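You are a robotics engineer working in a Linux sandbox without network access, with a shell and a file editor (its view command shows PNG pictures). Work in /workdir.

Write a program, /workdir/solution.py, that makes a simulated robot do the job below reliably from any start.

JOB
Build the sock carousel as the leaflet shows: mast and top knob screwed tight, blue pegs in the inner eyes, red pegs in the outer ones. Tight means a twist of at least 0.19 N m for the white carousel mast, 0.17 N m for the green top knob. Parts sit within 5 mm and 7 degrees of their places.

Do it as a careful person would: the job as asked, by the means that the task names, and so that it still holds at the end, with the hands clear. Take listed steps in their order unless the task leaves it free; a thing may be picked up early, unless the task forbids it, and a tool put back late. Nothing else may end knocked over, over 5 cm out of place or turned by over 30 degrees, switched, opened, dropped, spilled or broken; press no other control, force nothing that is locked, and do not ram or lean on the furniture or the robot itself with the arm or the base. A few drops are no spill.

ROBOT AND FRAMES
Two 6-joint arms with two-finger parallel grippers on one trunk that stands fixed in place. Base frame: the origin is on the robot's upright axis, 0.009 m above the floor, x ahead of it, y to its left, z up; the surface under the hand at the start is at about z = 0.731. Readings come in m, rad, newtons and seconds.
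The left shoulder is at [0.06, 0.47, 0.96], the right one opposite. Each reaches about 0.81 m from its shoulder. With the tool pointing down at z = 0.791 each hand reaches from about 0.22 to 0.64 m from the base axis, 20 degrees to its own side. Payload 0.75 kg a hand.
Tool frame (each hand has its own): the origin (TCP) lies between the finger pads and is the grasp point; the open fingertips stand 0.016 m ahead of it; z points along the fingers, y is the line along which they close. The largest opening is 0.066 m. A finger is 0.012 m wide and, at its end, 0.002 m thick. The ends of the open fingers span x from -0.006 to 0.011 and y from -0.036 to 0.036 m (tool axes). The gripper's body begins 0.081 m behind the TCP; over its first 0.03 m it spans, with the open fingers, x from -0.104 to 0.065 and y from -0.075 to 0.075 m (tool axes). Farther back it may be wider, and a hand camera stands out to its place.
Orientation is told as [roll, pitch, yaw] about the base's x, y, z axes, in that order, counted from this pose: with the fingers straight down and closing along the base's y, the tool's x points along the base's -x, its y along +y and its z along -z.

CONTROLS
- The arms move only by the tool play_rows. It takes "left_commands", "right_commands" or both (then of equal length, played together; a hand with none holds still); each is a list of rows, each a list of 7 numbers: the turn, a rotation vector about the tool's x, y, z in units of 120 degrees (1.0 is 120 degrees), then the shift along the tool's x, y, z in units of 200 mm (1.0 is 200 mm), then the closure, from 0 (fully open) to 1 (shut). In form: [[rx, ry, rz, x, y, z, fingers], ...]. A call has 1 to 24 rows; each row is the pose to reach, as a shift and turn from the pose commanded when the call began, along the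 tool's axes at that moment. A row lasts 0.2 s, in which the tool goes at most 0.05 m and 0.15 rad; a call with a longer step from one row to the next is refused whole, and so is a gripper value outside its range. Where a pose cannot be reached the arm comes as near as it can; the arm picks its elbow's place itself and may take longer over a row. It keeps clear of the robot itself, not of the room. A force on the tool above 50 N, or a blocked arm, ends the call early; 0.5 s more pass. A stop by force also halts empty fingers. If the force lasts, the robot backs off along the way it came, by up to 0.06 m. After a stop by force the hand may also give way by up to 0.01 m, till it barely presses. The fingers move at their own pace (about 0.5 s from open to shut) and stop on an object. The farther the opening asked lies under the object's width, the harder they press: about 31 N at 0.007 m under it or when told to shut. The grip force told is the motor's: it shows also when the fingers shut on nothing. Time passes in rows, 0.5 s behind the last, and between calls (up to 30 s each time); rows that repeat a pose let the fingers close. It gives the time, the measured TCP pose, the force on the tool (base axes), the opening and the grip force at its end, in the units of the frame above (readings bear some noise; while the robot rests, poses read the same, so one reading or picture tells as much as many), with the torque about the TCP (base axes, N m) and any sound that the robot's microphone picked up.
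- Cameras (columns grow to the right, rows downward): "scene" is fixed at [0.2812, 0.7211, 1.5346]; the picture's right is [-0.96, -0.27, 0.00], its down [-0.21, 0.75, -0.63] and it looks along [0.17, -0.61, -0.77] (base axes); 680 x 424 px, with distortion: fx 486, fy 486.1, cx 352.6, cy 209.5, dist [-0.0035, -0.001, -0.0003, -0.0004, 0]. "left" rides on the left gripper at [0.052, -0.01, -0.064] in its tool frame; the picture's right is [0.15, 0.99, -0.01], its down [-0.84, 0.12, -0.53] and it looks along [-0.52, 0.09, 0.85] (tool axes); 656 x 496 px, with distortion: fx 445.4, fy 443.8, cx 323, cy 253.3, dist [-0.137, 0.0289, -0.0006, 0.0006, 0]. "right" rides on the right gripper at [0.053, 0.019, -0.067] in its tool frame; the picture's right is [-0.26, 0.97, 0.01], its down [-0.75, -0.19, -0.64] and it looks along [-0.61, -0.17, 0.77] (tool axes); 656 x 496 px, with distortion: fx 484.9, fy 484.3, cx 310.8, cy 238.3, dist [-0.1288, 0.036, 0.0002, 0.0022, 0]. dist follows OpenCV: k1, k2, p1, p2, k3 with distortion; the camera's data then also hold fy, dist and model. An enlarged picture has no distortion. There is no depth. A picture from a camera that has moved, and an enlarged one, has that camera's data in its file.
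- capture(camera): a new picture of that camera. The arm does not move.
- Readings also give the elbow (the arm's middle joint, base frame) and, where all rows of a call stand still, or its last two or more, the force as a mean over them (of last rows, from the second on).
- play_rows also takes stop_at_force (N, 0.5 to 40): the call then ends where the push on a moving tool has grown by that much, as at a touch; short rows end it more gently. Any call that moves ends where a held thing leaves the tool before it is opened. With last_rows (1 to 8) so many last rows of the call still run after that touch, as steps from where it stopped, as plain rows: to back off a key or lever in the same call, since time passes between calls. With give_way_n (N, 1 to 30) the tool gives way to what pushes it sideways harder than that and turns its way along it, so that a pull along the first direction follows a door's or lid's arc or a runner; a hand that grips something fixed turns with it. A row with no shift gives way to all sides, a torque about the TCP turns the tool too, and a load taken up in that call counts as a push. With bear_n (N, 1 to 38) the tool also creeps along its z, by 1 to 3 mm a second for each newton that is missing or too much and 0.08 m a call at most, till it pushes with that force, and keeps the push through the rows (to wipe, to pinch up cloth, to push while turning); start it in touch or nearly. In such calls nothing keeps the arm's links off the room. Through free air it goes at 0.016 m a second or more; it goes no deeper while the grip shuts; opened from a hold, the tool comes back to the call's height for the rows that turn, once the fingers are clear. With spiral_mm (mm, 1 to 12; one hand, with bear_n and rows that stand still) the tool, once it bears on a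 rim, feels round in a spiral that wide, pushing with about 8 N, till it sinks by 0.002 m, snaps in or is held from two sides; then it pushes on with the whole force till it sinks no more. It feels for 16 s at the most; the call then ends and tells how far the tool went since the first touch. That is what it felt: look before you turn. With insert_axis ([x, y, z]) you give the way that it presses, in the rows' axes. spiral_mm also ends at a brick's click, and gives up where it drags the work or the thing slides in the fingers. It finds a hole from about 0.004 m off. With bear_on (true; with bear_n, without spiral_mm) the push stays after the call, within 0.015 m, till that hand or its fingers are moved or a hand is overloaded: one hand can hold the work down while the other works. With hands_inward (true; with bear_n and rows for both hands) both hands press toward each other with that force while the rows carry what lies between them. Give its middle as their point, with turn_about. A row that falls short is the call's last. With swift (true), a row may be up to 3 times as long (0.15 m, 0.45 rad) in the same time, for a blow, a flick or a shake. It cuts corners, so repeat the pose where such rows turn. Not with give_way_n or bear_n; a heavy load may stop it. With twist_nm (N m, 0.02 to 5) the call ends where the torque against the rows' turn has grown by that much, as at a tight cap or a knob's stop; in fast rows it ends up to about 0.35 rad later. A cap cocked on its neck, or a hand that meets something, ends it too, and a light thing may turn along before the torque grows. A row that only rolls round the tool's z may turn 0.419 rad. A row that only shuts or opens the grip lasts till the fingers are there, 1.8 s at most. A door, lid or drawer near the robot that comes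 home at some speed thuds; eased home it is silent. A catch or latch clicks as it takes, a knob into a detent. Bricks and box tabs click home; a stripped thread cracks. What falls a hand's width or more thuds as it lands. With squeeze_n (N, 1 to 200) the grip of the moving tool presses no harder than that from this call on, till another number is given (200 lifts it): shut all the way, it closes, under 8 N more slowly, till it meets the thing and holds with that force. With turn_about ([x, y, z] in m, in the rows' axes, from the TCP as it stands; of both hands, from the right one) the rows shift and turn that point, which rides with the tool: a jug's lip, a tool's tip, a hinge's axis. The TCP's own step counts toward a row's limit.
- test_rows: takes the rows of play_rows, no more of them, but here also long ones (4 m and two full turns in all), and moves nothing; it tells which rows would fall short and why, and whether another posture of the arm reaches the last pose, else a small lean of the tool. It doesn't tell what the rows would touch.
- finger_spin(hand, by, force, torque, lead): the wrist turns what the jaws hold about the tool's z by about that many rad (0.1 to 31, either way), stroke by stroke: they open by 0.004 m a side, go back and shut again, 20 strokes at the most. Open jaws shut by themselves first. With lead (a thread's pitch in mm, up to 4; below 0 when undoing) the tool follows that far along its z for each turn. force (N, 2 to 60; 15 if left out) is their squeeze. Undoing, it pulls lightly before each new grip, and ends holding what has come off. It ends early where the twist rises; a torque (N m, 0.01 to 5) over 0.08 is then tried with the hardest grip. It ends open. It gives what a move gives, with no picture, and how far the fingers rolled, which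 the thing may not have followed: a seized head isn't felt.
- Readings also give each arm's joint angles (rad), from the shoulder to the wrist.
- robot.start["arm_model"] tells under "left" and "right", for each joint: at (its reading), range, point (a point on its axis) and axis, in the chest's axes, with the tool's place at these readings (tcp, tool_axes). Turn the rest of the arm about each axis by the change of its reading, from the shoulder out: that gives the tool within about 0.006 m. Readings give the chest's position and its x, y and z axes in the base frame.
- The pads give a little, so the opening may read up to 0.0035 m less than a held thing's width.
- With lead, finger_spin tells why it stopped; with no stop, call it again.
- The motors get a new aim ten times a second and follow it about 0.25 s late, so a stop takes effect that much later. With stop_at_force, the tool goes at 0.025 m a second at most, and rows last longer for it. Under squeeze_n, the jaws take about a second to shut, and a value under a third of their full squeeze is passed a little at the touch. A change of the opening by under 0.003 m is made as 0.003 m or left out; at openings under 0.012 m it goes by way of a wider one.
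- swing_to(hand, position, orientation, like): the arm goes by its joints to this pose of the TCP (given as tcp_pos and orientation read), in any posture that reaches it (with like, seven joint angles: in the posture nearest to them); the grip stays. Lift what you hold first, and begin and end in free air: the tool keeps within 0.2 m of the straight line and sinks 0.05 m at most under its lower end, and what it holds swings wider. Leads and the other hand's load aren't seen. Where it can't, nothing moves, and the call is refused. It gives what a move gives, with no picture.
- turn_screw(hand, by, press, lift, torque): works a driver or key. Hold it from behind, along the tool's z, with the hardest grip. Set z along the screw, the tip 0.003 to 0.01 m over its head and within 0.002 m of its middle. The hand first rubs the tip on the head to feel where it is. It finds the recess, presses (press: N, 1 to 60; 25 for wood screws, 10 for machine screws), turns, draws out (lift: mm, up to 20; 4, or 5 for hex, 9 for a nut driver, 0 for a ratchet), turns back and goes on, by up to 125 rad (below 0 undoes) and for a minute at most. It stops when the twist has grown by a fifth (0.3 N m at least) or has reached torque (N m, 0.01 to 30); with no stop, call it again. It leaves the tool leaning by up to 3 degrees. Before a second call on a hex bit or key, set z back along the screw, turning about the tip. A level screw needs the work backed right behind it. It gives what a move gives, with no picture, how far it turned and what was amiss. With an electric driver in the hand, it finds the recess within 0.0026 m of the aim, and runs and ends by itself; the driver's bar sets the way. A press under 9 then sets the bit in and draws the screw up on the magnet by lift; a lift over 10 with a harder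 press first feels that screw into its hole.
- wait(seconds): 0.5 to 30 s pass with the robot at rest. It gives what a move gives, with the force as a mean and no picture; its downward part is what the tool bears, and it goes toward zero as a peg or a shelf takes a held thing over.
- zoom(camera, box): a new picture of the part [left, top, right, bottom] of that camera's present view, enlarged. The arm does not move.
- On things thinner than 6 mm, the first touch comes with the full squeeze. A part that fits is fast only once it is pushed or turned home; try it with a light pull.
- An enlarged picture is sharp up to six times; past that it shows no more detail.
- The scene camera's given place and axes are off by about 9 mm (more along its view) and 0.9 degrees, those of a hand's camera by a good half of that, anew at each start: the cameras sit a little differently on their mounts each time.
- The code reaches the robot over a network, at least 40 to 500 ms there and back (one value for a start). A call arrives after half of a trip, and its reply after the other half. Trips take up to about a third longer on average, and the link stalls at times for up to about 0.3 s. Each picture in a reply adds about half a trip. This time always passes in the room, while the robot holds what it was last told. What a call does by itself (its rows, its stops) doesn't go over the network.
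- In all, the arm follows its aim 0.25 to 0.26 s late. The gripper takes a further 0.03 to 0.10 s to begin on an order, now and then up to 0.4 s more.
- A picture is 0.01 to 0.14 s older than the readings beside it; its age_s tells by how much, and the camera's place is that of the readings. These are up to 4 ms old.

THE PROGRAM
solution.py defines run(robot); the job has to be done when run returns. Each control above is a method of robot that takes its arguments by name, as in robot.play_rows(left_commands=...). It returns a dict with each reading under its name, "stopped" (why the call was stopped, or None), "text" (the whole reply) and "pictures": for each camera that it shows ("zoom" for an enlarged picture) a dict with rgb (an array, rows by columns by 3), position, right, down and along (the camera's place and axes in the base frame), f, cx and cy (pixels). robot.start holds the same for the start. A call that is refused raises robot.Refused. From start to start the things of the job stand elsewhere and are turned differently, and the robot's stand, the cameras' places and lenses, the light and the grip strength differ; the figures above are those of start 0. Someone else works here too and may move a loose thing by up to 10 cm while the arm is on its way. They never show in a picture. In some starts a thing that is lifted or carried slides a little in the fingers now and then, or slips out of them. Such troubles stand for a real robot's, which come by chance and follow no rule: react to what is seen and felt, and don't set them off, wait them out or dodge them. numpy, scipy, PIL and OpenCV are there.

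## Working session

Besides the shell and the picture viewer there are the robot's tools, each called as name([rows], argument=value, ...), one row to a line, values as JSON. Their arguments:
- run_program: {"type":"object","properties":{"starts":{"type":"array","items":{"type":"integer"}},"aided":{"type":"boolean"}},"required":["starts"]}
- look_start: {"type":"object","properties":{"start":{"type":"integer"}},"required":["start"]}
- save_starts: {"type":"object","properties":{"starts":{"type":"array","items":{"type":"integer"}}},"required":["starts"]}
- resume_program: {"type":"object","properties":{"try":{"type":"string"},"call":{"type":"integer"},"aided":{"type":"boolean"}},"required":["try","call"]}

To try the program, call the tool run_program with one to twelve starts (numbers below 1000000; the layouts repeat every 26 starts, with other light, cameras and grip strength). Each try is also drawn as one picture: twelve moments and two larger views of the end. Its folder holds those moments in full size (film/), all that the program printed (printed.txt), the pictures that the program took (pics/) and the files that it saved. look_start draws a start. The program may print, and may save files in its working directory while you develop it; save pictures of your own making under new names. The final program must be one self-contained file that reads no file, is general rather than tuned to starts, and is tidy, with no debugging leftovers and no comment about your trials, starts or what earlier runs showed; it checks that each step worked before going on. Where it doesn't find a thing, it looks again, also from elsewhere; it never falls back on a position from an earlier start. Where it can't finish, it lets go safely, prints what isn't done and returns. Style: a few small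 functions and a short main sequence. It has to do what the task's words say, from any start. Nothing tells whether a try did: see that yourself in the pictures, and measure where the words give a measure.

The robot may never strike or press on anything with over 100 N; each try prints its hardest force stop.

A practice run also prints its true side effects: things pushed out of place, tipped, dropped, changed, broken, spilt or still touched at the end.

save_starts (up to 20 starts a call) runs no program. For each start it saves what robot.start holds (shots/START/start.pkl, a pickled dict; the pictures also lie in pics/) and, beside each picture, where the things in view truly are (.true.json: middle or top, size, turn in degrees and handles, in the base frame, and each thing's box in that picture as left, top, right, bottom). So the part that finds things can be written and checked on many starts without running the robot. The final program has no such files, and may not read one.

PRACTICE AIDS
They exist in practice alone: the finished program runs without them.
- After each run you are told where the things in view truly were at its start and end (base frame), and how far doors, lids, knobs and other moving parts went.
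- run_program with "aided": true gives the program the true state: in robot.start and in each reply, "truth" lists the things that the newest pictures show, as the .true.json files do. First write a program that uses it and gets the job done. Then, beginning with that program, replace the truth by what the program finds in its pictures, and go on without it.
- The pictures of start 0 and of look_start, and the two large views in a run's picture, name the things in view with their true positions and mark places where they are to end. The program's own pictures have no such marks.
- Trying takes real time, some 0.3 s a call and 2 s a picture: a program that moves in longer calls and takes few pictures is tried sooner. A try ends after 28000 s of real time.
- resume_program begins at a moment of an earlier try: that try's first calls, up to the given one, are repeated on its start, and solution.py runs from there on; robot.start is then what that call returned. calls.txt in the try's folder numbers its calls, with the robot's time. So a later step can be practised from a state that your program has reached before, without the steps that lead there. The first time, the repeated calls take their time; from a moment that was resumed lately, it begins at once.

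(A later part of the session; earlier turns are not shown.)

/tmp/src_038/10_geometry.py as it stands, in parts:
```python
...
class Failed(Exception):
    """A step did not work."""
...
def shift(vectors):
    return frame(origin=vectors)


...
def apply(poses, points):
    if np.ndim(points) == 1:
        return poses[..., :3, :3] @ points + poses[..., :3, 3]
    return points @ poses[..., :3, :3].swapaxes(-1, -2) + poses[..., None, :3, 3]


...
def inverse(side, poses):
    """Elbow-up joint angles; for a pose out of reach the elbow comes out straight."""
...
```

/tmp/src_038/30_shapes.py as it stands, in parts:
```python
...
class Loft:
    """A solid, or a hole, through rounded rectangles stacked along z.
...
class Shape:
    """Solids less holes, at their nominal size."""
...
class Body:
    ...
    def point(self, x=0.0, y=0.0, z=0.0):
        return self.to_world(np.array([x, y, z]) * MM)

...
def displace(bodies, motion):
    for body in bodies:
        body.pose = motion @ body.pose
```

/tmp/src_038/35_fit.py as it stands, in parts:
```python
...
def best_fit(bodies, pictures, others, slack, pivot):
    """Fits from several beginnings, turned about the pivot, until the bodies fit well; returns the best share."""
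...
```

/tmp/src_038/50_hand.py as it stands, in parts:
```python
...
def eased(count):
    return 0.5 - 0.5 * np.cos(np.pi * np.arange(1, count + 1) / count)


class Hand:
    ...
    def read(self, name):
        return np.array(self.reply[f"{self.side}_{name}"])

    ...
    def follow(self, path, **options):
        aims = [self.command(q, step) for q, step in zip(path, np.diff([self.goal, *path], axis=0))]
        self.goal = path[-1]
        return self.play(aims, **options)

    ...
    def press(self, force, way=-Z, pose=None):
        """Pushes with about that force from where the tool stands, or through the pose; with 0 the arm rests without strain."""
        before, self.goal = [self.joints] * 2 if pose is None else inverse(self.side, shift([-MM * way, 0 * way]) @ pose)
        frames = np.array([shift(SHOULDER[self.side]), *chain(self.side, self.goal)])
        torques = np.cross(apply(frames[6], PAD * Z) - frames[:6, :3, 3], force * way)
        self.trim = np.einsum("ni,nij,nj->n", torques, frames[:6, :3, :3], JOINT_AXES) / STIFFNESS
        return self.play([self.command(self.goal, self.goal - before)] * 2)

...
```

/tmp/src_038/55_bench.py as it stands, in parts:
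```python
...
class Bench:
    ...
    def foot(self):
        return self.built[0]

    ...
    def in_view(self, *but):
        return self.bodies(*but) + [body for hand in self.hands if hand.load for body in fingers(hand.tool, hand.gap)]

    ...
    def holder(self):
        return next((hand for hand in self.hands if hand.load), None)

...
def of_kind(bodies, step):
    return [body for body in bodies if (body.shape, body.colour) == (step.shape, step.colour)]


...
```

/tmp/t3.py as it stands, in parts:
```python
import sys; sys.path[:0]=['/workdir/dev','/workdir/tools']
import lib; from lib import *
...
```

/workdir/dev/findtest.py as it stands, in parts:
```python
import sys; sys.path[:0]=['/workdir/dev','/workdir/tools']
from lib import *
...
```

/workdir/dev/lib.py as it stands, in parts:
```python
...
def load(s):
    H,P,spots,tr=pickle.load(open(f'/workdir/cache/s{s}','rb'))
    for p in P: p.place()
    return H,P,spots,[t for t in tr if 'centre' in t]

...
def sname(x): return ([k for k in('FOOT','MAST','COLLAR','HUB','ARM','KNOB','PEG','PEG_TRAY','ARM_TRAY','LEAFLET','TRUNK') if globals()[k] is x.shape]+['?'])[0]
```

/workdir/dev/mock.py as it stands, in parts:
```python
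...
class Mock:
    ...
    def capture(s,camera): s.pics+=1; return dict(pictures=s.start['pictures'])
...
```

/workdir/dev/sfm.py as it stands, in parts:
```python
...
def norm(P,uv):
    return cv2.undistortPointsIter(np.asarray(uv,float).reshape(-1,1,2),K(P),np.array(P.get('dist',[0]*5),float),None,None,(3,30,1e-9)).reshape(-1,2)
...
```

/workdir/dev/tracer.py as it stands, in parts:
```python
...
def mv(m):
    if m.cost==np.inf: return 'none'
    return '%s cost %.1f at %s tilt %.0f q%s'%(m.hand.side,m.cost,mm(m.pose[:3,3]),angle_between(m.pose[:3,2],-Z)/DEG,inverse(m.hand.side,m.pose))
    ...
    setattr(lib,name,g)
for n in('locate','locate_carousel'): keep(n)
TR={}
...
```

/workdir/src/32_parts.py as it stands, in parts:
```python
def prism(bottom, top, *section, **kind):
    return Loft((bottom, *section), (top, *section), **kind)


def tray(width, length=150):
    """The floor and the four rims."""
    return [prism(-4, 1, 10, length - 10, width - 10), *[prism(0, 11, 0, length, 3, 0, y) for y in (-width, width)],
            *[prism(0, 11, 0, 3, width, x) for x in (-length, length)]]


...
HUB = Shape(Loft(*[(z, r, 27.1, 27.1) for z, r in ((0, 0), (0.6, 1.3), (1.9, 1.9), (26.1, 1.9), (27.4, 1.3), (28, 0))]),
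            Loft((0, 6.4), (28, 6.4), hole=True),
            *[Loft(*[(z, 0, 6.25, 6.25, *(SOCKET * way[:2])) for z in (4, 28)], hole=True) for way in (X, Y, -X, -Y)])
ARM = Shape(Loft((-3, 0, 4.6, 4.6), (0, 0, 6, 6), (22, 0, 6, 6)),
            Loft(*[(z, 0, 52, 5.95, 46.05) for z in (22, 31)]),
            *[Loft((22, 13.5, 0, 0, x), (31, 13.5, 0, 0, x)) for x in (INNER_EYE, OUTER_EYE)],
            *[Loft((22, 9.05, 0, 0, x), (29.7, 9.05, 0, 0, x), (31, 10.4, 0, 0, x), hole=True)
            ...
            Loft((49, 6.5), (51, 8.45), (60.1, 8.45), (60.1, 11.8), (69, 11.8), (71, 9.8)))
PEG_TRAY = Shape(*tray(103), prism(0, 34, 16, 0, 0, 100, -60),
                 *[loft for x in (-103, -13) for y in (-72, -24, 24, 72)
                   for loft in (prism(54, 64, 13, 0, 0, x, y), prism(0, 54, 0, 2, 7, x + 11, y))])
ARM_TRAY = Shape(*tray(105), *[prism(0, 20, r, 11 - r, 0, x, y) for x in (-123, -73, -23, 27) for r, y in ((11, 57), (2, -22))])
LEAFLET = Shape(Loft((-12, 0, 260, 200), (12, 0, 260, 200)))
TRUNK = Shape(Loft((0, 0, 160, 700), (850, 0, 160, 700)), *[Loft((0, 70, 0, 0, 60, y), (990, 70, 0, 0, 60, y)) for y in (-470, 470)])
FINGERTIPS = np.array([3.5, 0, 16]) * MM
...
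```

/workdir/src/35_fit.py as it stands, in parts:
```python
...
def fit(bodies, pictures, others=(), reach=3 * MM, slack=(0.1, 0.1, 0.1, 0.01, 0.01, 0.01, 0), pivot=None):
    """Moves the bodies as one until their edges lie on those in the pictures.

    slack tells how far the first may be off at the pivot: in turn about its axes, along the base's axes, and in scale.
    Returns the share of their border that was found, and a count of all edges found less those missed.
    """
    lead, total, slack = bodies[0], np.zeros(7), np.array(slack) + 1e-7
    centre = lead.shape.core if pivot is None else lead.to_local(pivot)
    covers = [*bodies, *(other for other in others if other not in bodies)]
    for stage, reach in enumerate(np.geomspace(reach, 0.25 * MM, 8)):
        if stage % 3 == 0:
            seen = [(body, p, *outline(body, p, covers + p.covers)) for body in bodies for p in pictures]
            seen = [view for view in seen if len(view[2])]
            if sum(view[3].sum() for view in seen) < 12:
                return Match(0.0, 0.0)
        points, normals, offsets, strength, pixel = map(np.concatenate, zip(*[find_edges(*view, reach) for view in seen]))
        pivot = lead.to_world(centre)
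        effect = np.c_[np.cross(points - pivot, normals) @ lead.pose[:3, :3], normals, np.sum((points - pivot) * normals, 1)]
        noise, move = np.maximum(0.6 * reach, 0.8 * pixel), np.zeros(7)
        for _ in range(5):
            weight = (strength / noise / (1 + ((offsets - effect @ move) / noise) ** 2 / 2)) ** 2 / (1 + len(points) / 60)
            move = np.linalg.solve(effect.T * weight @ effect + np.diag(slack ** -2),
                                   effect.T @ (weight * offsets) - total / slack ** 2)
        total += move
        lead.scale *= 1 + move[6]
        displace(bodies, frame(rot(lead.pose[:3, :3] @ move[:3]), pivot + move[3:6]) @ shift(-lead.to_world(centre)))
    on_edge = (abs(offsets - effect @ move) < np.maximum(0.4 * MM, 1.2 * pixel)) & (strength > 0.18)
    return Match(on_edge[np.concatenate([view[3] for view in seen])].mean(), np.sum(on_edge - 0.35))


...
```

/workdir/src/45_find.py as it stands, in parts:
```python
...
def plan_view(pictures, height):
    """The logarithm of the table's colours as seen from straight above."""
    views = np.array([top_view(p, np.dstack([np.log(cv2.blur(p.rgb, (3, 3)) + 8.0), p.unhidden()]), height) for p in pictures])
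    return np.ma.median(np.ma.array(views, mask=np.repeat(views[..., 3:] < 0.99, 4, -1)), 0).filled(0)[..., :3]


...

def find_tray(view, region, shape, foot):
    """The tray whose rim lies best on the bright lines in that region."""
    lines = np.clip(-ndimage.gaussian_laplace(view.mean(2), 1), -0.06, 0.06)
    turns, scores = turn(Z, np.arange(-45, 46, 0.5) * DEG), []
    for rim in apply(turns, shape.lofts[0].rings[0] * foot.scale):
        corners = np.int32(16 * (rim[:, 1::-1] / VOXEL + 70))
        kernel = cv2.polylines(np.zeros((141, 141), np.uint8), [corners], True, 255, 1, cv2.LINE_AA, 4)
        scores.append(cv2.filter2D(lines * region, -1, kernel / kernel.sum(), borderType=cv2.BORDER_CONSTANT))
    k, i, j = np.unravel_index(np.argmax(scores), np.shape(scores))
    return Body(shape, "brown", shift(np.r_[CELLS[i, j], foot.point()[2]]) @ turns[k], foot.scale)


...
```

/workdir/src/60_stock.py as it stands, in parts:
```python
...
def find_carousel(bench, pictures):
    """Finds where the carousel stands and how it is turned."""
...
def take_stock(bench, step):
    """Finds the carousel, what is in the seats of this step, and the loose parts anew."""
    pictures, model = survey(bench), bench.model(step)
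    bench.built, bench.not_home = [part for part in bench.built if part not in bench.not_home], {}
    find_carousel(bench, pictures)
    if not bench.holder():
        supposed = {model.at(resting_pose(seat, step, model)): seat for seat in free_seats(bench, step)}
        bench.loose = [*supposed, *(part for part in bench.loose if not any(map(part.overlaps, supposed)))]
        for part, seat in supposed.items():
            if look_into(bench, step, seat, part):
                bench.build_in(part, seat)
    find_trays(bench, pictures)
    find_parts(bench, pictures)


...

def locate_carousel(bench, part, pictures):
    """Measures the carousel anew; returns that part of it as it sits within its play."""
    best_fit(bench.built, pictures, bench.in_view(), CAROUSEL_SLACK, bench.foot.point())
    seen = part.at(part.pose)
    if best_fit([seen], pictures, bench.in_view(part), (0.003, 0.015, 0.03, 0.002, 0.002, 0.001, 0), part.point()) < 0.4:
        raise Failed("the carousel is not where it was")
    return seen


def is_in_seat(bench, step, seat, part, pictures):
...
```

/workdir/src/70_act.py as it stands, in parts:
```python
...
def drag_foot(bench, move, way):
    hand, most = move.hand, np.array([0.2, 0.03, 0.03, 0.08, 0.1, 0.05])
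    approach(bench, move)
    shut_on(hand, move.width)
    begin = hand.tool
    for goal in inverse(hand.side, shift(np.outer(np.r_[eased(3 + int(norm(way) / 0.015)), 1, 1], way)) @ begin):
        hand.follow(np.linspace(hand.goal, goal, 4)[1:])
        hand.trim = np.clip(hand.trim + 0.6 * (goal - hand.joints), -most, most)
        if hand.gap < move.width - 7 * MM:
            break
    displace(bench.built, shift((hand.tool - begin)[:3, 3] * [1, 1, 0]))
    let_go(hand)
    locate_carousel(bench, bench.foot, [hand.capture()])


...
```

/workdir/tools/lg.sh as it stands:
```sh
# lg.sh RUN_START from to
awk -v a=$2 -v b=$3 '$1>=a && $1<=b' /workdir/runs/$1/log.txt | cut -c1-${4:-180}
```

View /workdir/view/a.png

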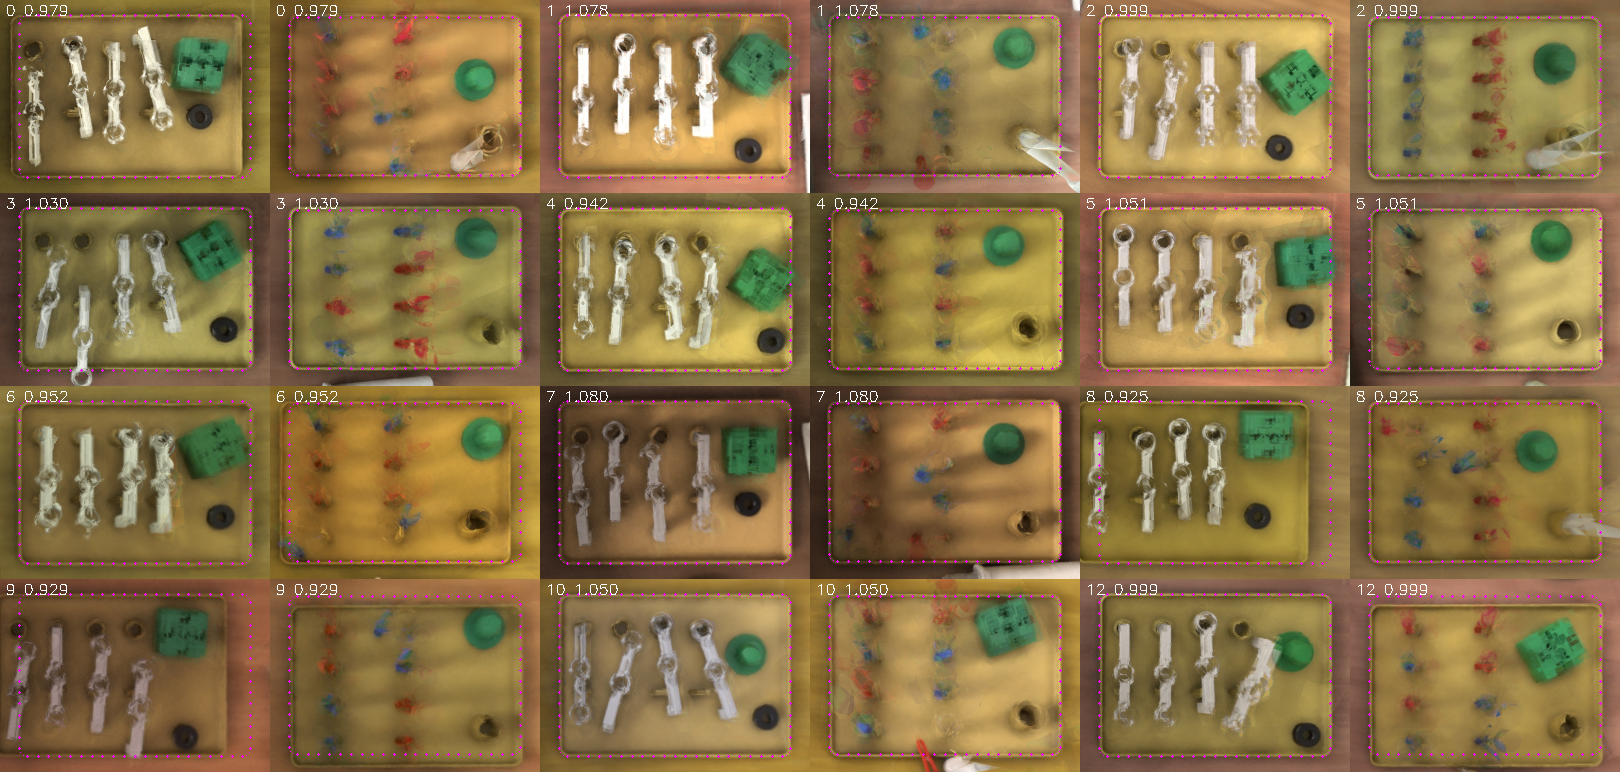

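```bash
cd /workdir && cat > /tmp/e.py <<'E'
import sys; sys.path.insert(0,'/workdir/tools'); from ed import *
sub('45_','''    lines = np.clip(-ndimage.gaussian_laplace(view.mean(2), 1), -0.06, 0.06)
''','''    edges = np.minimum(norm([ndimage.gaussian_gradient_magnitude(view[..., k], 0.7) for k in range(3)], axis=0), 0.15)
    lines = ndimage.gaussian_filter(edges, 1.2) - np.clip(ndimage.gaussian_laplace(view.mean(2), 0.8), -0.04, 0.04)
''')
sub('45_','on the bright lines in','on the edges and bright lines in')
sub('32_','(-103, -13)','(-100, -10)')
sub('32_','(-123, -73, -23, 27)','(-120, -70, -20, 30)')
sub('32_','((11, 57), (2, -22))','((11, 60), (2, -22))')
E
python /tmp/e.py; OMP_NUM_THREADS=1 python -W ignore /tmp/t3.py 0 1 2 3 4 5 6 7 8 9 10 12
```

```text
0 0.979 6 cols -100.0 -9.8 y 2.1 [0.34 0.4 ] 67.3
1 1.078 6 cols -100.3 -10.1 y -0.7 [0.14 0.16] 66.6
2 0.999 8 cols -101.7 -11.4 y -1.2 [0.39 0.29] 66.1
3 1.030 4 cols -100.1 nan y -1.1 [0.26 0.41] 65.9
4 0.942 7 cols -101.1 -10.8 y 0.2 [0.2 0.2] 65.6
5 1.051 8 cols -100.9 -10.3 y -1.0 [0.4  0.23] 65.8
6 0.952 1 cols nan -10.0 y -0.4 [0. 0.] 65.1
7 1.080 5 cols -102.5 -12.2 y 1.2 [0.2  0.18] 67.2
8 0.925 5 cols -100.4 -10.1 y 1.5 [0.18 0.17] 66.0
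9 0.929 7 cols -99.2 -8.8 y -10.6 [0.34 0.23] 66.2
10 1.050 7 cols -99.5 -9.6 y -0.2 [0.26 0.08] 67.2
12 0.999 8 cols -99.2 -9.3 y -0.7 [0.2  0.08] 66.8
```

View /workdir/view/a.png

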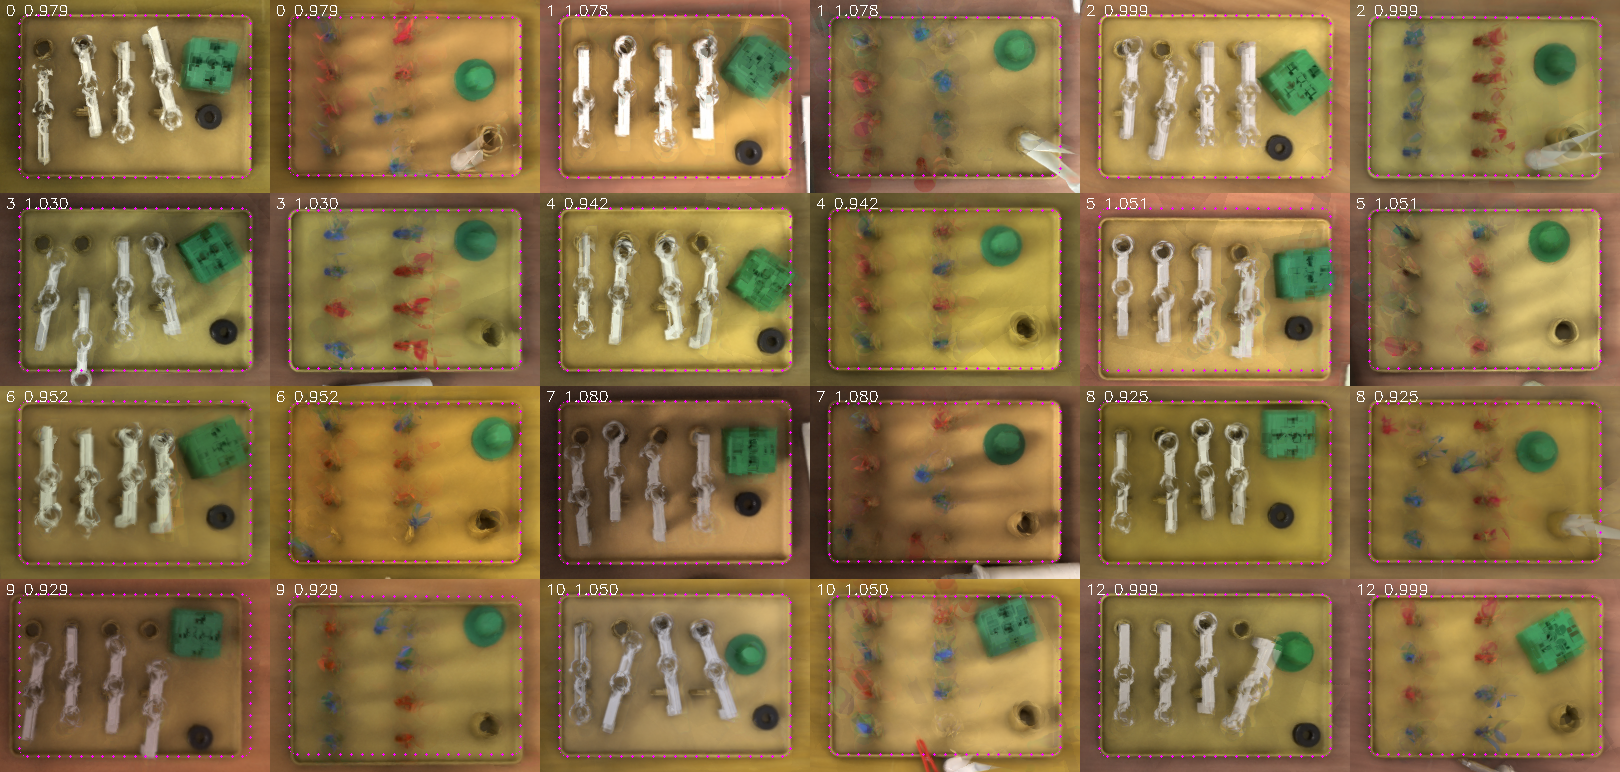

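```bash
cd /workdir && cat > /tmp/t4.py <<'E'
import sys; sys.path[:0]=['/workdir/dev','/workdir/tools']
import lib; from lib import *
import inspect as I
src=I.getsource(lib.find_tray); R={}
V=[(.0,1.2),(.15,1.2),(.3,1.2),(.5,1.2),(.3,.7),(0,.7),(.3,1.8)]
for s in [0,1,2,3,4,5,6,7,8,9,10,11,12,36]:
    H,P,spots,tr=load(s); known,trays,T=pickle.load(open(f'/workdir/cache/k{s}','rb')); foot=known[3]
    v=plan_view(P,foot.point()[2]+.009)
    for sg,S in((1,ARM_TRAY),(-1,PEG_TRAY)):
        o=[]
        for w,sig in V:
            g=dict(vars(lib)); exec(src.replace('- np.clip','- %g*np.clip'%w).replace('edges, 1.2','edges, %g'%sig),g)
            t=g['find_tray'](v,(T>.009)&(sg*(CELLS[...,1]-foot.point()[1])>.08),S,foot); o.append([t.point(x,y) for x,y in((150,105),(-150,-105))])
        o=np.array(o); print(s,sname(t)[0],(norm(o-np.median(o,0),axis=2).max(1)*1000).round(1))
E
OMP_NUM_THREADS=1 python -W ignore /tmp/t4.py
```

```text
0 A [5.4 3.  0.  0.  0.  4.1 0. ]
0 P [3.  1.6 1.6 1.4 1.6 3.  1.4]
1 A [4.6 0.  0.  0.  0.  1.7 0. ]
1 P [4.2 0.  0.  0.  0.  4.6 0. ]
2 A [1.6 1.6 0.  0.  0.  1.6 0. ]
2 P [5.9 0.  0.  0.  0.  5.9 0. ]
3 A [4.3 0.  0.  0.  0.  1.6 0. ]
3 P [6.  3.  1.1 1.1 1.6 7.2 1.1]
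4 A [0. 0. 0. 0. 0. 0. 0.]
4 P [3.  1.8 4.3 4.3 1.8 4.8 4.3]
5 A [4.5 0.  0.  0.  0.  0.  0. ]
5 P [1.7 1.7 4.6 4.6 1.5 1.5 4.6]
6 A [5.1 0.  0.  0.  0.  3.8 0. ]
6 P [6.  3.  0.  0.  0.  8.9 0. ]
7 A [10.6  3.   1.5  1.7  1.7  3.   1.5]
7 P [0.  0.  0.  4.5 0.  4.5 4.5]
8 A [1.5 0.  0.  0.  0.  1.5 0. ]
8 P [4.2 5.6 0.7 1.5 0.7 5.6 1.5]
9 A [5.2 2.9 1.8 8.1 8.1 5.4 4.8]
9 P [4.1 1.5 3.  3.  0.9 1.5 3. ]
10 A [3. 0. 0. 0. 0. 3. 0.]
10 P [4.2 1.1 4.3 4.3 1.1 3.2 4.3]
11 A [4.2 0.  0.  0.  0.  1.7 0. ]
11 P [3.2 1.1 3.  3.  1.7 3.2 4.3]
12 A [0. 0. 0. 0. 0. 0. 0.]
12 P [3.2 0.  0.  1.6 0.  3.2 1.6]
36 A [4.2 0.  0.  0.  0.  1.7 0. ]
36 P [3.  0.  0.  0.  0.  4.4 0. ]
```

```bash
cd /workdir && sh tools/lg.sh 038_start4 1246 1496 230 | grep -v "fit FOOT" | awk '!/fit PEG/ || $5>0.5' | cut -c1-210 | tail -75; tail -n 12 runs/038_start6/log.txt | cut -c1-200
```

```text
1270 2345.8  put_on 
1272 2352.5   line_up right cost 0.0 at (285.6 -65.2 972.7) tilt 12 q[1.05 0.24 1.56 0.02 1.13 0.01] nudge(0.0 0.0 0.0)
1273 2352.5    fit PEG 0.91 (-0.1 -0.1 0.1) <-0.0 -0.1 -3.8> err(3.5 -2.5 1.5)
1273 2352.5    fit ARM 0.99 (-0.0 0.0 -0.0) <0.1 -0.0 0.1> err(3.1 -3.3 0.9)
1275 2355.4    fit PEG 0.90 (0.0 -0.0 -0.0) <-0.1 0.2 0.2> err(3.8 -2.2 1.9)
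1275 2355.4    fit ARM 0.90 (-0.0 0.0 -0.0) <0.1 -0.0 0.1> err(3.2 -3.3 1.1)
1275 2355.4   line_up -> off(-0.1 -0.0 46.9)
1280 2367.0   lower -> left -0.6 off(-0.6 -0.7 -0.6) <0.1 0.0 0.3> F[0.9 0.9 6.5] T[-0.26  0.11  0.07] gap 20.9
1281 2367.0    fit PEG 0.81 (-0.1 -0.1 0.2) <-0.0 0.1 -0.3> err(3.2 -3.0 1.6)
1281 2367.0    fit ARM 0.66 (0.1 -0.1 -2.2) <0.6 -0.3 -0.1> err(3.2 -3.6 1.1)
1281 2367.0   has_entered -> True
1285 2377.0    fit ARM 0.75 (0.1 0.0 -0.3) <0.2 -0.1 0.0> err(3.2 -3.7 0.5)
1285 2377.0    fit PEG 0.87 (-0.2 0.2 6.3) <-1.7 0.7 -2.0> err(3.4 -2.9 0.6)
1285 2377.0    fit PEG 0.87 (-0.1 0.3 1.2) <-1.7 0.7 -2.0> err(3.5 -2.8 0.5)
1285 2377.0    fit PEG 0.89 (-0.1 0.4 -3.9) <-1.6 0.7 0.1> err(3.5 -2.7 0.4)
1285 2377.0   is_in_seat -> True rel(-0.4 0.0 15.5) tilt 1.8
1285 2377.0 advance CKPT red pegs real 3930
1285 2377.0  press_home 
1285 2377.0   approach PEG right cost 0.1 at (287.3 -65.6 976.5) tilt 10 q[ 1.07  0.27  1.5  -0.03  1.2   0.16]
1288 2385.4    fit PEG 0.88 (0.0 -0.2 -0.4) <0.2 -0.2 -0.0> err(3.3 -3.0 1.3)
1290 2391.9    fit PEG 0.84 (0.1 0.0 -0.3) <0.1 -0.0 -0.1> err(3.2 -2.8 1.5)
1291 2398.5   approach -> F[0.7 2.9 5.2] T[-0.3   0.15 -0.01] gap 32.8
1292 2399.7   shut_on -> w 22.3 F[0.9 3.  5. ] T[-0.34  0.   -0.01] gap 20.7
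1312 2423.4   push 3/4:16.6 3/9:12.8 3/12:11.5 6/11:9.6 6/13:9.7 9/16:9.1 12/18:7.2 12/19:6.5 15/19:3.5 15/22:2.3 18/23:0.7 18/24:-0.5 21/25:-3.2 21/27:-5.3 21/26:-7.2 21/27:-8.7 21/29:-9.7 24/27:-15.3 24/30:-1
1317 2429.6    fit ARM 0.85 (0.2 0.3 -0.8) <0.3 -0.1 0.1> err(3.7 -3.3 0.7)
1317 2429.6    fit PEG 0.83 (-1.4 -1.0 -4.8) <6.5 -8.8 -1.0> err(3.9 -2.9 -0.0)
1317 2429.6   is_in_seat -> True rel(1.2 -0.9 9.4) tilt 11.0
1317 2429.6   approach PEG right cost 0.1 at (287.3 -70.6 970.8) tilt 21 q[ 1.08  0.14  1.74 -0.07  0.89 -0.12]
1320 2437.9    fit PEG 0.79 (0.1 0.4 -0.4) <1.1 -1.5 1.8> err(4.0 -2.5 0.3)
1322 2444.5    fit PEG 0.76 (-0.3 -0.3 0.1) <0.7 -0.9 -1.1> err(3.8 -3.3 1.3)
1325 2452.9   approach -> F[ 1.   0.8 -5.9] T[ 0.05  0.13 -0.02] gap 32.8
1326 2454.1   shut_on -> w 22.3 F[2.3 6.3 0.8] T[-0.4   0.08  0.  ] gap 20.7
1346 2477.9   push 3/0:15.7 3/6:12.9 3/8:11.3 3/10:10.1 6/10:7.5 6/8:4.2 6/13:3.5 9/15:2.0 9/16:1.5 12/19:-0.2 12/19:-1.4 15/21:-3.0 15/21:-4.6 15/22:-5.8 18/24:-7.9 18/24:-9.4 21/26:-12.4 21/26:-15.0 21/27:-17
1351 2484.6    fit ARM 0.93 (0.1 -0.1 -0.2) <0.1 -0.0 -0.2> err(3.2 -3.6 1.3)
1351 2484.6    fit PEG 0.68 (-0.0 -0.1 6.7) <3.7 -2.2 -8.0> err(3.8 -3.1 -1.1)
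1351 2484.6    fit PEG 0.82 (-0.1 -0.0 2.6) <7.3 -3.4 -1.2> err(4.0 -1.9 -0.1)
1351 2484.6    fit PEG 0.81 (-0.3 -0.4 -1.8) <7.3 -3.2 -3.7> err(3.8 -2.3 0.5)
1351 2484.6    fit PEG 0.80 (-0.5 -0.9 -6.2) <7.2 -2.3 -11.9> err(3.5 -3.0 1.1)
1351 2484.6   is_in_seat -> True rel(0.5 0.0 7.4) tilt 8.0
1351 2484.6   approach PEG right cost 0.1 at (291.9 -70.7 968.9) tilt 19 q[ 1.05  0.17  1.7  -0.01  0.93  0.16]
1354 2492.9    fit PEG 0.90 (0.3 0.1 -0.3) <0.1 -0.0 -0.1> err(3.7 -2.3 0.2)
1356 2499.3    fit PEG 0.90 (0.2 0.0 -0.0) <0.1 -0.0 -0.1> err(3.7 -2.2 0.2)
1357 2505.8   approach -> F[1.2 1.  5.6] T[-0.29  0.22 -0.04] gap 32.8
1358 2506.9   shut_on -> w 22.3 F[1.5 0.6 4.4] T[-0.18  0.24 -0.04] gap 20.7
1378 2530.7   push 3/-1:14.9 3/4:12.3 3/7:11.4 6/10:8.3 6/9:6.6 6/11:5.0 6/12:3.8 9/14:1.8 9/16:1.0 12/15:-1.0 12/16:-1.9 15/20:-3.6 15/20:-4.7 18/20:-7.0 18/23:-7.8 21/23:-11.3 21/26:-13.2 21/26:-14.3 24/26:-1
1383 2536.8    fit ARM 0.91 (0.1 0.2 -0.3) <0.1 -0.0 0.1> err(3.9 -2.8 0.7)
1383 2536.8    fit PEG 0.75 (0.0 0.1 5.8) <3.3 -4.1 0.5> err(3.7 -2.4 0.4)
1383 2536.8    fit PEG 0.82 (0.0 0.0 1.3) <4.1 -4.9 0.5> err(3.9 -2.2 1.0)
1383 2536.8    fit PEG 0.78 (-0.2 -0.1 -3.1) <4.1 -5.1 5.0> err(3.6 -2.3 1.6)
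1383 2536.8    fit PEG 0.80 (-0.6 -0.5 -7.2) <4.2 -5.2 6.9> err(3.2 -2.7 2.5)
1383 2536.8   is_in_seat -> True rel(0.0 0.3 5.5) tilt 6.4
1383 2536.8   FAILED in press_home the peg would not go home
1383 2536.8 free_hands 
1383 2536.8 take_stock 
1457 2675.5  look_into 
1467 2709.7    fit ARM/2p 0.84 (-0.2 -0.2 -0.5) <-0.1 -0.5 0.1> err(3.1 -1.7 -0.7)
1467 2709.7    fit PEG/2p 0.80 (0.3 -0.1 1.9) <1.5 1.7 11.4> err(2.1 -1.0 0.7)
1467 2709.7    fit PEG/2p 0.76 (0.3 -0.1 -3.1) <1.5 1.7 11.9> err(2.1 -1.0 0.7)
1467 2709.7   is_in_seat -> True rel(-0.1 0.2 1.0) tilt 2.5
1467 2709.7 take_stock -> foot (319.9 52.5 742.4) scale 0.943 
1467 2709.7 advance CKPT red pegs real 4458
1467 2709.7  press_home 
1467 2709.7   approach PEG left cost 0.4 at (203.7 75.6 960.6) tilt 1 q[-1.22  0.26  1.56  0.    1.35 -0.37]
1471 2728.4    fit PEG 0.82 (0.3 0.2 0.2) <0.2 -1.3 -2.0> err(2.8 -1.0 1.7)
1473 2731.7    fit PEG 0.80 (0.4 0.0 -0.9) <0.0 -0.2 -0.0> err(2.4 -1.0 1.2)
1474 2738.2   approach -> F[ 0.8 -1.5  4.6] T[0.27 0.2  0.02] gap 33.9
1475 2739.4   shut_on -> w 22.3 F[ 1.1 -1.6  5.7] T[0.3  0.2  0.01] gap 20.7
1489 2756.2   push 3/3:2.4 3/8:-1.9 3/9:-2.8 6/8:-4.4 6/13:-4.4 9/12:-6.2 9/15:-6.6 12/14:-9.4 12/17:-12.2 12/18:-14.3 12/20:-14.3 15/21:-14.8 18/20:-17.6 0/9:-10.5 (1.7 1.2 -17.6)
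1494 2762.8    fit ARM 0.92 (0.0 0.1 0.1) <-0.0 -0.0 0.1> err(2.5 -1.2 -0.3)
1494 2762.8    fit PEG 0.85 (0.3 0.1 1.4) <-0.4 -1.1 4.2> err(2.4 -1.1 1.0)
1494 2762.8    fit PEG 0.85 (0.3 0.2 -3.5) <-0.4 -1.2 4.8> err(2.4 -1.1 1.1)
1494 2762.8    fit PEG 0.81 (0.2 0.1 -8.3) <-0.6 -0.9 1.9> err(2.2 -1.2 1.3)
1494 2762.8   is_in_seat -> True rel(-0.2 -0.1 0.5) tilt 1.2
1496 2773.9 TILTS bcollar 0 ghub 0 warm 2 bpeg 3 rpeg 3 warm 2 bpeg 4 rpeg 7 warm 2 bpeg 4 rpeg 1 warm 2 bpeg 3 rpeg 3 wmast 0
1496 2773.9 END real 4575 cpu 415 rss 395
    x=pre(*a,**k) if pre else ''
      ~~~^^^^^^^^
  File "/workdir/dev/tracer.py", line 68, in <lambda>
    wrapf('approach',lambda b,m:sname(m.body)+' '+mv(m),lambda r,b,m:hs(m.hand))
                                ~~~~~^^^^^^^^
  File "/workdir/dev/lib.py", line 67, in sname
    def sname(x): return ([k for k in('FOOT','MAST','COLLAR','HUB','ARM','KNOB','PEG','PEG_TRAY','ARM_TRAY','LEAFLET','TRUNK') if globals()[k] is x.shape]+['?'])[0]
                                                                                                                                                  ^^^^^^^
AttributeError: 'NoneType' object has no attribute 'shape'

1272 2310.2 TILTS bcollar 0 ghub 0 warm 2 bpeg 3 rpeg 2 warm 2 bpeg 4 rpeg 3 warm 2 bpeg 2 rpeg 4 warm 3 bpeg 2 wmast 0
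1272 2310.2 END real 3829 cpu 301 rss 393
```

```bash
cd /workdir && cat > tools/pushes.py <<'E'
import sys,glob,re
for f in sorted(sum([glob.glob('/workdir/runs/%s_*/log.txt'%r) for r in sys.argv[1:]],[])):
    o=[];col='';pend=None
    for l in open(f):
        if 'CKPT' in l: col=l.split('CKPT')[1].split()[0][0]
        if ' push ' in l:
            s=re.findall(r'(\d+)/(-?\d+):(-?[\d.]+)',l); pend='%s[%sN/%s %s'%(col,s[-2][0],s[-2][1],l[l.rindex('('):].strip().replace('.0',''))
        if 'is_in_seat' in l and pend:
            m=re.search(r'rel\(\S+ \S+ (\S+)\) tilt (\S+)',l); o.append(pend+' z%s t%s]'%m.groups()); pend=None
    if o: print(f.split('/')[-2],*o,sep='\n   ' if 0 else ' ')
E
python tools/pushes.py 036 037 038
```

```text
038_start1 b[27N/34 (-2.3 -1.7 -1.1) z1.0 t1.5] b[27N/31 (1.5 -4.6 -1.4) z1.3 t0.1] b[27N/29 (-0.3 1.2 -0.3) z0.9 t1.6] b[27N/34 (-5.5 5.4 -0.4) z1.0 t2.0] r[27N/34 (-3.2 -2.1 -4.9) z1.2 t1.4] r[27N/35 (-4.5 9.6 -8) z0.7 t1.7] r[27N/33 (-1.1 3.8 -6.9) z0.4 t0.3] r[27N/35 (-4.3 -1.4 -7.7) z1.1 t1.4]
038_start10 b[27N/32 (2.3 -3.4 -2.8) z0.7 t1.3] b[27N/32 (-4.3 -5.1 -3.7) z1.1 t2.2]
038_start4 b[27N/32 (2.6 -5.8 -4.7) z1.0 t4.9] b[27N/28 (-7.5 -2.9 2.5) z1.7 t2.5] b[27N/32 (-1.1 4.6 1.2) z8.7 t1.4] b[33N/38 (-1.5 4.1 0.9) z1.3 t2.1] b[27N/42 (-2 3.5 -0.2) z0.7 t1.1] r[21N/24 (-4.2 -2.3 -17.8) z0.6 t2.0] r[24N/29 (1.8 -5.8 -18.2) z7.6 t8.8] r[21N/26 (5 -4.9 -16.5) z5.1 t1.0] r[21N/26 (-1.6 4.8 -17.2) z2.2 t2.4] r[27N/28 (-2.1 7.7 3.6) z-0.2 t1.4] r[24N/30 (-4 -4.2 -20.4) z9.4 t11.0] r[21N/27 (-3.8 -1.6 -18.3) z7.4 t8.0] r[24N/26 (-4.6 -1.4 -17.9) z5.5 t6.4] r[18N/20 (1.7 1.2 -17.6) z0.5 t1.2]
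038_start6 b[27N/34 (-1.7 2.9 -2.2) z1.1 t1.3] b[27N/36 (-6.7 -4.7 -5.2) z1.6 t4.7] b[27N/31 (-1.2 1.6 2.3) z0.3 t0.3] b[27N/33 (-0.8 3.5 -3.1) z0.3 t0.2] r[27N/30 (-1.6 -10.2 2.3) z1.3 t3.0] r[27N/30 (-3.4 4 -12.2) z0.0 t2.1] r[27N/33 (5 -6.3 -15.2) z1.3 t2.3]
038_start8 b[27N/33 (1.2 -3.2 -3.1) z1.1 t0.5] b[27N/34 (-3.5 -3.6 -1) z1.3 t1.0] b[27N/32 (-1 1.8 0.5) z0.5 t0.6] b[27N/37 (-0.5 3.4 -3.5) z0.7 t0.8] r[27N/5 (-5 -2.7 -0.6) z1.1 t4.0] r[27N/33 (-1.2 3.3 -12.3) z1.4 t3.5]
```

```bash
cd /workdir && cat > /tmp/e.py <<'E'
import sys; sys.path.insert(0,'/workdir/tools'); from ed import *
sub('45_','ndimage.gaussian_filter(edges, 1.2) - np.clip','ndimage.gaussian_filter(edges, 1) - 0.25 * np.clip')
sub('45_','shape.lofts[0].rings[0]','TRAY[0].rings[0]')
fn('tray','')
sub('32_','PEG_TRAY = Shape(*tray(103),','''TRAY = [prism(-4, 1, 10, 140, 94.5), *[prism(0, 11, 0, 150, 3, 0, y) for y in (-104.5, 104.5)],
        *[prism(0, 11, 0, 3, 104.5, x) for x in (-150, 150)]]
PEG_TRAY = Shape(*TRAY,''')
sub('32_','*tray(105)','*TRAY')
sub('32_','''            Loft((0, 6.4), (28, 6.4), hole=True),
            *[Loft(*[(z, 0, 6.25, 6.25, *(SOCKET * way[:2])) for z in (4, 28)], hole=True) for''','''            prism(0, 28, 6.4, hole=True),
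            *[prism(4, 28, 0, 6.25, 6.25, *(SOCKET * way[:2]), hole=True) for''')
sub('32_','''            Loft(*[(z, 0, 52, 5.95, 46.05) for z in (22, 31)]),
            *[Loft((22, 13.5, 0, 0, x), (31, 13.5, 0, 0, x)) for''','''            prism(22, 31, 0, 52, 5.95, 46.05),
            *[prism(22, 31, 13.5, 0, 0, x) for''')
sub('32_','Shape(Loft((-12, 0, 260, 200), (12, 0, 260, 200)))','Shape(prism(-12, 12, 0, 260, 200))')
sub('32_','Shape(Loft((0, 0, 160, 700), (850, 0, 160, 700)), *[Loft((0, 70, 0, 0, 60, y), (990, 70, 0, 0, 60, y)) for','Shape(prism(0, 850, 0, 160, 700), *[prism(0, 990, 70, 0, 0, 60, y) for')
# weighted share
sub('35_','''            if sum(view[3].sum() for view in seen) < 12:
''','''            if sum(len(view[2]) for view in seen) < 20:
''')
sub('35_','''    return Match(on_edge[np.concatenate([view[3] for view in seen])].mean(), np.sum(on_edge - 0.35))''',
'''    on_border = on_edge[np.concatenate([view[3] for view in seen])]
    return Match((on_border.sum() + 30 * on_edge.mean()) / (len(on_border) + 30), np.sum(on_edge - 0.35))''')
sub('35_','Returns the share of their border that was found, and a count of all edges found less those missed.','Returns the share of edges found, of which the border counts most, and a count of those found less those missed.')
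fn('locate_carousel','''def locate_carousel(bench, part, pictures):
    """Measures the carousel anew; returns that part of it as it sits within its play, if that can be seen."""
    share, seen = best_fit(bench.built, pictures, bench.in_view(), CAROUSEL_SLACK, bench.foot.point()), part.at(part.pose)
    if best_fit([seen], pictures, bench.in_view(part), (0.003, 0.015, 0.03, 0.002, 0.002, 0.001, 0), part.point()) > 0.4:
        return seen
    if share < 0.45:
        raise Failed("the carousel is not where it was")
    return part.at(part.pose)
''')
sub('70_','''        hand.follow(np.linspace(hand.goal, goal, 4)[1:])
        hand.trim = np.clip(hand.trim + 0.6 * (goal - hand.joints), -most, most)
        if hand.gap < move.width - 7 * MM:
            break
    displace(bench.built, shift((hand.tool - begin)[:3, 3] * [1, 1, 0]))
''','''        before = hand.tool
        hand.follow(np.linspace(hand.goal, goal, 4)[1:])
        if hand.gap < move.width - 7 * MM:
            break
        hand.trim = np.clip(hand.trim + 0.6 * (goal - hand.joints), -most, most)
        displace(bench.built, shift((hand.tool - before)[:3, 3] * [1, 1, 0]))
''')
sub('70_','''    begin = hand.tool
    for goal in inverse(hand.side, shift(np.outer(np.r_[eased(3 + int(norm(way) / 0.015)), 1, 1], way)) @ begin):''','''    for goal in inverse(hand.side, shift(np.outer(np.r_[eased(3 + int(norm(way) / 0.015)), 1, 1], way)) @ hand.tool):''')
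sub('60_','''    bench.built, bench.not_home = [part for part in bench.built if part not in bench.not_home], {}
    find_carousel(bench, pictures)
    if not bench.holder():
''','''    doubtful = [] if bench.holder() else of_kind(bench.built, step)
    bench.built, bench.not_home = [part for part in bench.built if part not in doubtful], {}
    find_carousel(bench, pictures)
    if not bench.holder():
''')
sub('dev/tracer.py',"lambda b,m:sname(m.body)+' '+mv(m)","lambda b,m:(sname(m.body) if m.body else '')+' '+mv(m)")
E
python /tmp/e.py; cat dev/pegx.py | head -40; cat solution.py; grep -n " 1285 \|^1285\|^1284\|^1286" runs/038_start4/calls.txt; ls runs/038_start4/ck | tail -4
```

```text
import sys; sys.path[:0]=['/workdir/dev','/workdir/tools']
from lib import *
def setup(robot):
    _,(b,peg,P),poses,_=pickle.load(open('/workdir/runs/030_start12/fail0045.pkl','rb'))
    for x,p in poses: x.pose=p
    for h in b.hands: h.robot=robot
    h=b.hands[1]; seat=peg.pose.copy(); peg.pose=shift(13*MM*Z)@seat; fit([peg],P,b.in_view())
    def st(tag):
        tr=[t for c in ('left',) for t in robot.capture(camera=c)['truth'] if 'centre' in t and norm(np.subtract(t['centre'],[.346,-.13,.945]))<.04]
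        ex=' '.join(l for l in h.reply['text'].split('\n') if not l.startswith(('left','right','chest','t:','stops so')))
        print(tag,'%.1f'%(h.tool[2,3]*1000),h.read('force')[2],*[t['name'][-3:]+str([round(1000*v) for v in t['centre']]+[t['tilt'],t['yaw']]) for t in tr],ex)
    keep=h.tool; op=h.opening
    ps=look_around(b,b.hands[0],peg.point(z=50),1,80*DEG)
    def zoom():
        u=ps[0].project(peg.at(seat).point(z=60)); robot.zoom(camera='left',box=[int(v) for v in (u[0]-80,u[1]-60,u[0]+80,u[1]+60)])
    return b,h,peg,seat,st,zoom
import sys; sys.path[:0]=['/workdir/dev','/workdir/tools']
def run(robot):
    import selfx; selfx.main(robot)
1284:1284 2377.0 s play_rows
1285:1285 2377.2 s capture
1286:1286 2384.4 s play_rows
715.3.pkl
761.0.pkl
819.5.pkl
871.7.pkl
```

```bash
cd /workdir && cat > dev/pushx.py <<'E'
import sys; sys.path[:0]=['/workdir/dev','/workdir/tools']
import tracer, lib; from lib import *
def main(robot):
    def st(h,tag):
        tr=[t for c in ('scene',h.side) for t in robot.capture(camera=c)['truth'] if 'centre' in t]
        p=apply(h.tool,PAD+.03*Z); o=[]
        for n in('foot','mast','hub','arm','red'):
            c=[t for t in tr if n in t['name']]
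            if c: t=min(c,key=lambda t:norm(t['centre']-p)); o.append(n+str([round(1000*v) for v in t['centre']]+[t['tilt']]).replace(',',''))
        print(tag,'F%.0f'%h.read('force')[2],*o)
    def push(hand,pose,way,most):
        force=3; last=0
        while force<=36 and norm(hand.read('force'))<43:
            left=(pose-hand.tool)[:3,3]@way
            if left<-36*MM or not hand.press(force,way,shift(-left*way)@pose): break
            now=(pose-hand.tool)[:3,3]@way
            if left-now<1.5*MM or force>=21: st(hand,'%d %.1f'%(force,now*1000))
            force+=3*(left-now<1.5*MM)
        hand.press(0); st(hand,'0')
    lib.push_along=push
    tracer.run(robot,resume='runs/038_start4',stop=1)
E
cat > solution.py <<'E'
import sys; sys.path[:0]=['/workdir/dev','/workdir/tools']
def run(robot):
    import pushx; pushx.main(robot)
E
OMP_NUM_THREADS=1 python dev/mock.py 12
```

```text
12 (727 605) [look 5] (607 500) m:R75/1.8 c:L25/1.2 h:R10/0.5 a:L37/1.1 a:L18/1.6 SPIN45 a:L37/1.3 a:L25/1.7 k:L25/0.7 b:R10/0.1 b:R18/0.4 b:R10/0.5 b:R25/0.5 r:R10/0.1 r:R31/0.6 r:R31/0.7 SPIN135 r:R10/0.2 | sim 1781 calls 806 pics 250 cpu 41
```

resume_program(try="038_start4", call=1284, aided=true)

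```text
start 4: the program ran to its end; ended at 2455 s after 75 calls; force stops 1, the hardest at 62 N; side effects: none; picture: runs/040_start4/film.png
truly, at the start (base frame, m): weighted carousel foot middle [0.444, 0.089, 0.761], turned 27.0 degrees; black thrust collar middle [0.559, 0.273, 0.748], turned -22.0 degrees; green square hub middle [0.556, 0.348, 0.757], turned 45.0 degrees; white carousel arm middle [0.344, 0.378, 0.76], turned -101.0 degrees; blue swivel peg middle [0.314, -0.106, 0.781], turned -90.0 degrees; red swivel peg middle [0.399, -0.106, 0.781], turned 121.0 degrees; white carousel arm middle [0.383, 0.364, 0.758], turned 75.0 degrees; blue swivel peg middle [0.398, -0.242, 0.781], turned -167.0 degrees; red swivel peg middle [0.314, -0.197, 0.781], turned 144.0 degrees; white carousel arm middle [0.443, 0.359, 0.758], turned 85.0 degrees; blue swivel peg middle [0.399, -0.152, 0.781], turned -27.0 degrees; red swivel peg middle [0.399, -0.197, 0.781], turned 100.0 degrees; white carousel arm middle [0.484, 0.34, 0.76], turned 72.0 degrees; blue swivel peg middle [0.314, -0.242, 0.781], turned -90.0 degrees; red swivel peg middle [0.314, -0.151, 0.781], turned -67.0 degrees; white carousel mast middle [0.543, -0.357, 0.755], turned -20.0 degrees
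truly, at the end (base frame, m): weighted carousel foot middle [0.317, 0.053, 0.761], turned 34.0 degrees; black thrust collar middle [0.317, 0.053, 0.903], turned 51.0 degrees; green square hub middle [0.317, 0.053, 0.921], turned 165.0 degrees; white carousel arm middle [0.298, -0.017, 0.926], turned -105.0 degrees; blue swivel peg middle [0.334, 0.121, 0.92], turned 79.0 degrees; red swivel peg middle [0.2, 0.084, 0.917], turned -162.0 degrees; white carousel arm middle [0.246, 0.072, 0.926], turned 165.0 degrees; blue swivel peg middle [0.298, -0.014, 0.92], turned -76.0 degrees; red swivel peg middle [0.285, -0.064, 0.918], turned 130.0 degrees; white carousel arm middle [0.335, 0.124, 0.926], turned 75.0 degrees; blue swivel peg middle [0.384, 0.035, 0.919], turned 131.0 degrees; red swivel peg middle [0.434, 0.022, 0.919], turned -105.0 degrees; white carousel arm middle [0.387, 0.034, 0.926], turned -15.0 degrees; blue swivel peg middle [0.248, 0.071, 0.919], turned -179.0 degrees; red swivel peg middle [0.347, 0.17, 0.917], turned 58.0 degrees; white carousel mast middle [0.317, 0.053, 0.863], turned 160.0 degrees
3 12.5 F10 foot[317 52 761 0] mast[317 52 863 0] hub[317 52 921 4] arm[296 -18 917 10] red[282 -65 918 9]
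6 11.3 F14 foot[317 52 761 0] mast[317 52 863 0] hub[316 52 921 4] arm[296 -18 917 11] red[282 -65 916 9]
9 9.9 F15 foot[317 52 761 0] mast[317 52 863 0] hub[316 52 921 4] arm[296 -18 916 12] red[282 -65 915 9]
12 6.6 F19 foot[317 52 761 0] mast[317 52 863 0] hub[316 52 921 5] arm[296 -17 914 13] red[282 -64 912 10]
15 2.9 F21 foot[317 52 761 0] mast[317 52 863 0] hub[316 52 921 5] arm[296 -17 912 16] red[282 -64 908 11]
18 0.1 F24 foot[317 52 761 0] mast[317 52 863 0] hub[316 52 921 5] arm[296 -17 911 17] red[282 -64 905 13]
21 -2.8 F23 foot[317 52 762 0] mast[316 51 863 1] hub[316 51 922 6] arm[296 -18 910 19] red[282 -64 902 14]
21 -4.4 F26 foot[317 52 762 1] mast[316 51 863 1] hub[316 51 922 6] arm[296 -18 909 20] red[282 -64 901 14]
21 -6.2 F25 foot[317 52 762 0] mast[316 52 863 0] hub[316 51 922 6] arm[296 -17 909 20] red[282 -63 899 15]
21 -7.4 F27 foot[317 52 762 0] mast[316 52 863 0] hub[316 51 922 6] arm[296 -17 909 20] red[282 -63 898 15]
24 -10.6 F28 foot[317 52 763 1] mast[316 50 864 1] hub[315 49 923 7] arm[295 -19 907 22] red[282 -64 895 15]
24 -12.7 F29 foot[317 52 762 1] mast[316 51 864 1] hub[315 50 922 7] arm[296 -18 907 23] red[282 -63 893 16]
24 -14.0 F31 foot[317 52 762 1] mast[316 51 864 1] hub[315 50 922 7] arm[296 -18 906 23] red[282 -63 892 16]
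27 -18.9 F28 foot[317 52 763 2] mast[316 49 865 2] hub[315 48 923 7] arm[295 -20 907 24] red[282 -63 887 18]
27 -25.6 F27 foot[317 52 764 2] mast[315 48 865 2] hub[314 46 924 8] arm[294 -22 907 24] red[282 -63 882 21]
27 -28.2 F31 foot[317 52 764 2] mast[316 49 865 2] hub[315 47 923 8] arm[295 -20 906 25] red[283 -60 879 22]
27 -29.5 F32 foot[317 52 763 1] mast[316 49 865 2] hub[315 48 923 7] arm[295 -19 905 26] red[284 -59 878 23]
0 F16 foot[317 53 761 0] mast[317 53 863 0] hub[316 53 921 3] arm[300 -19 923 5] red[290 -63 913 10]
```

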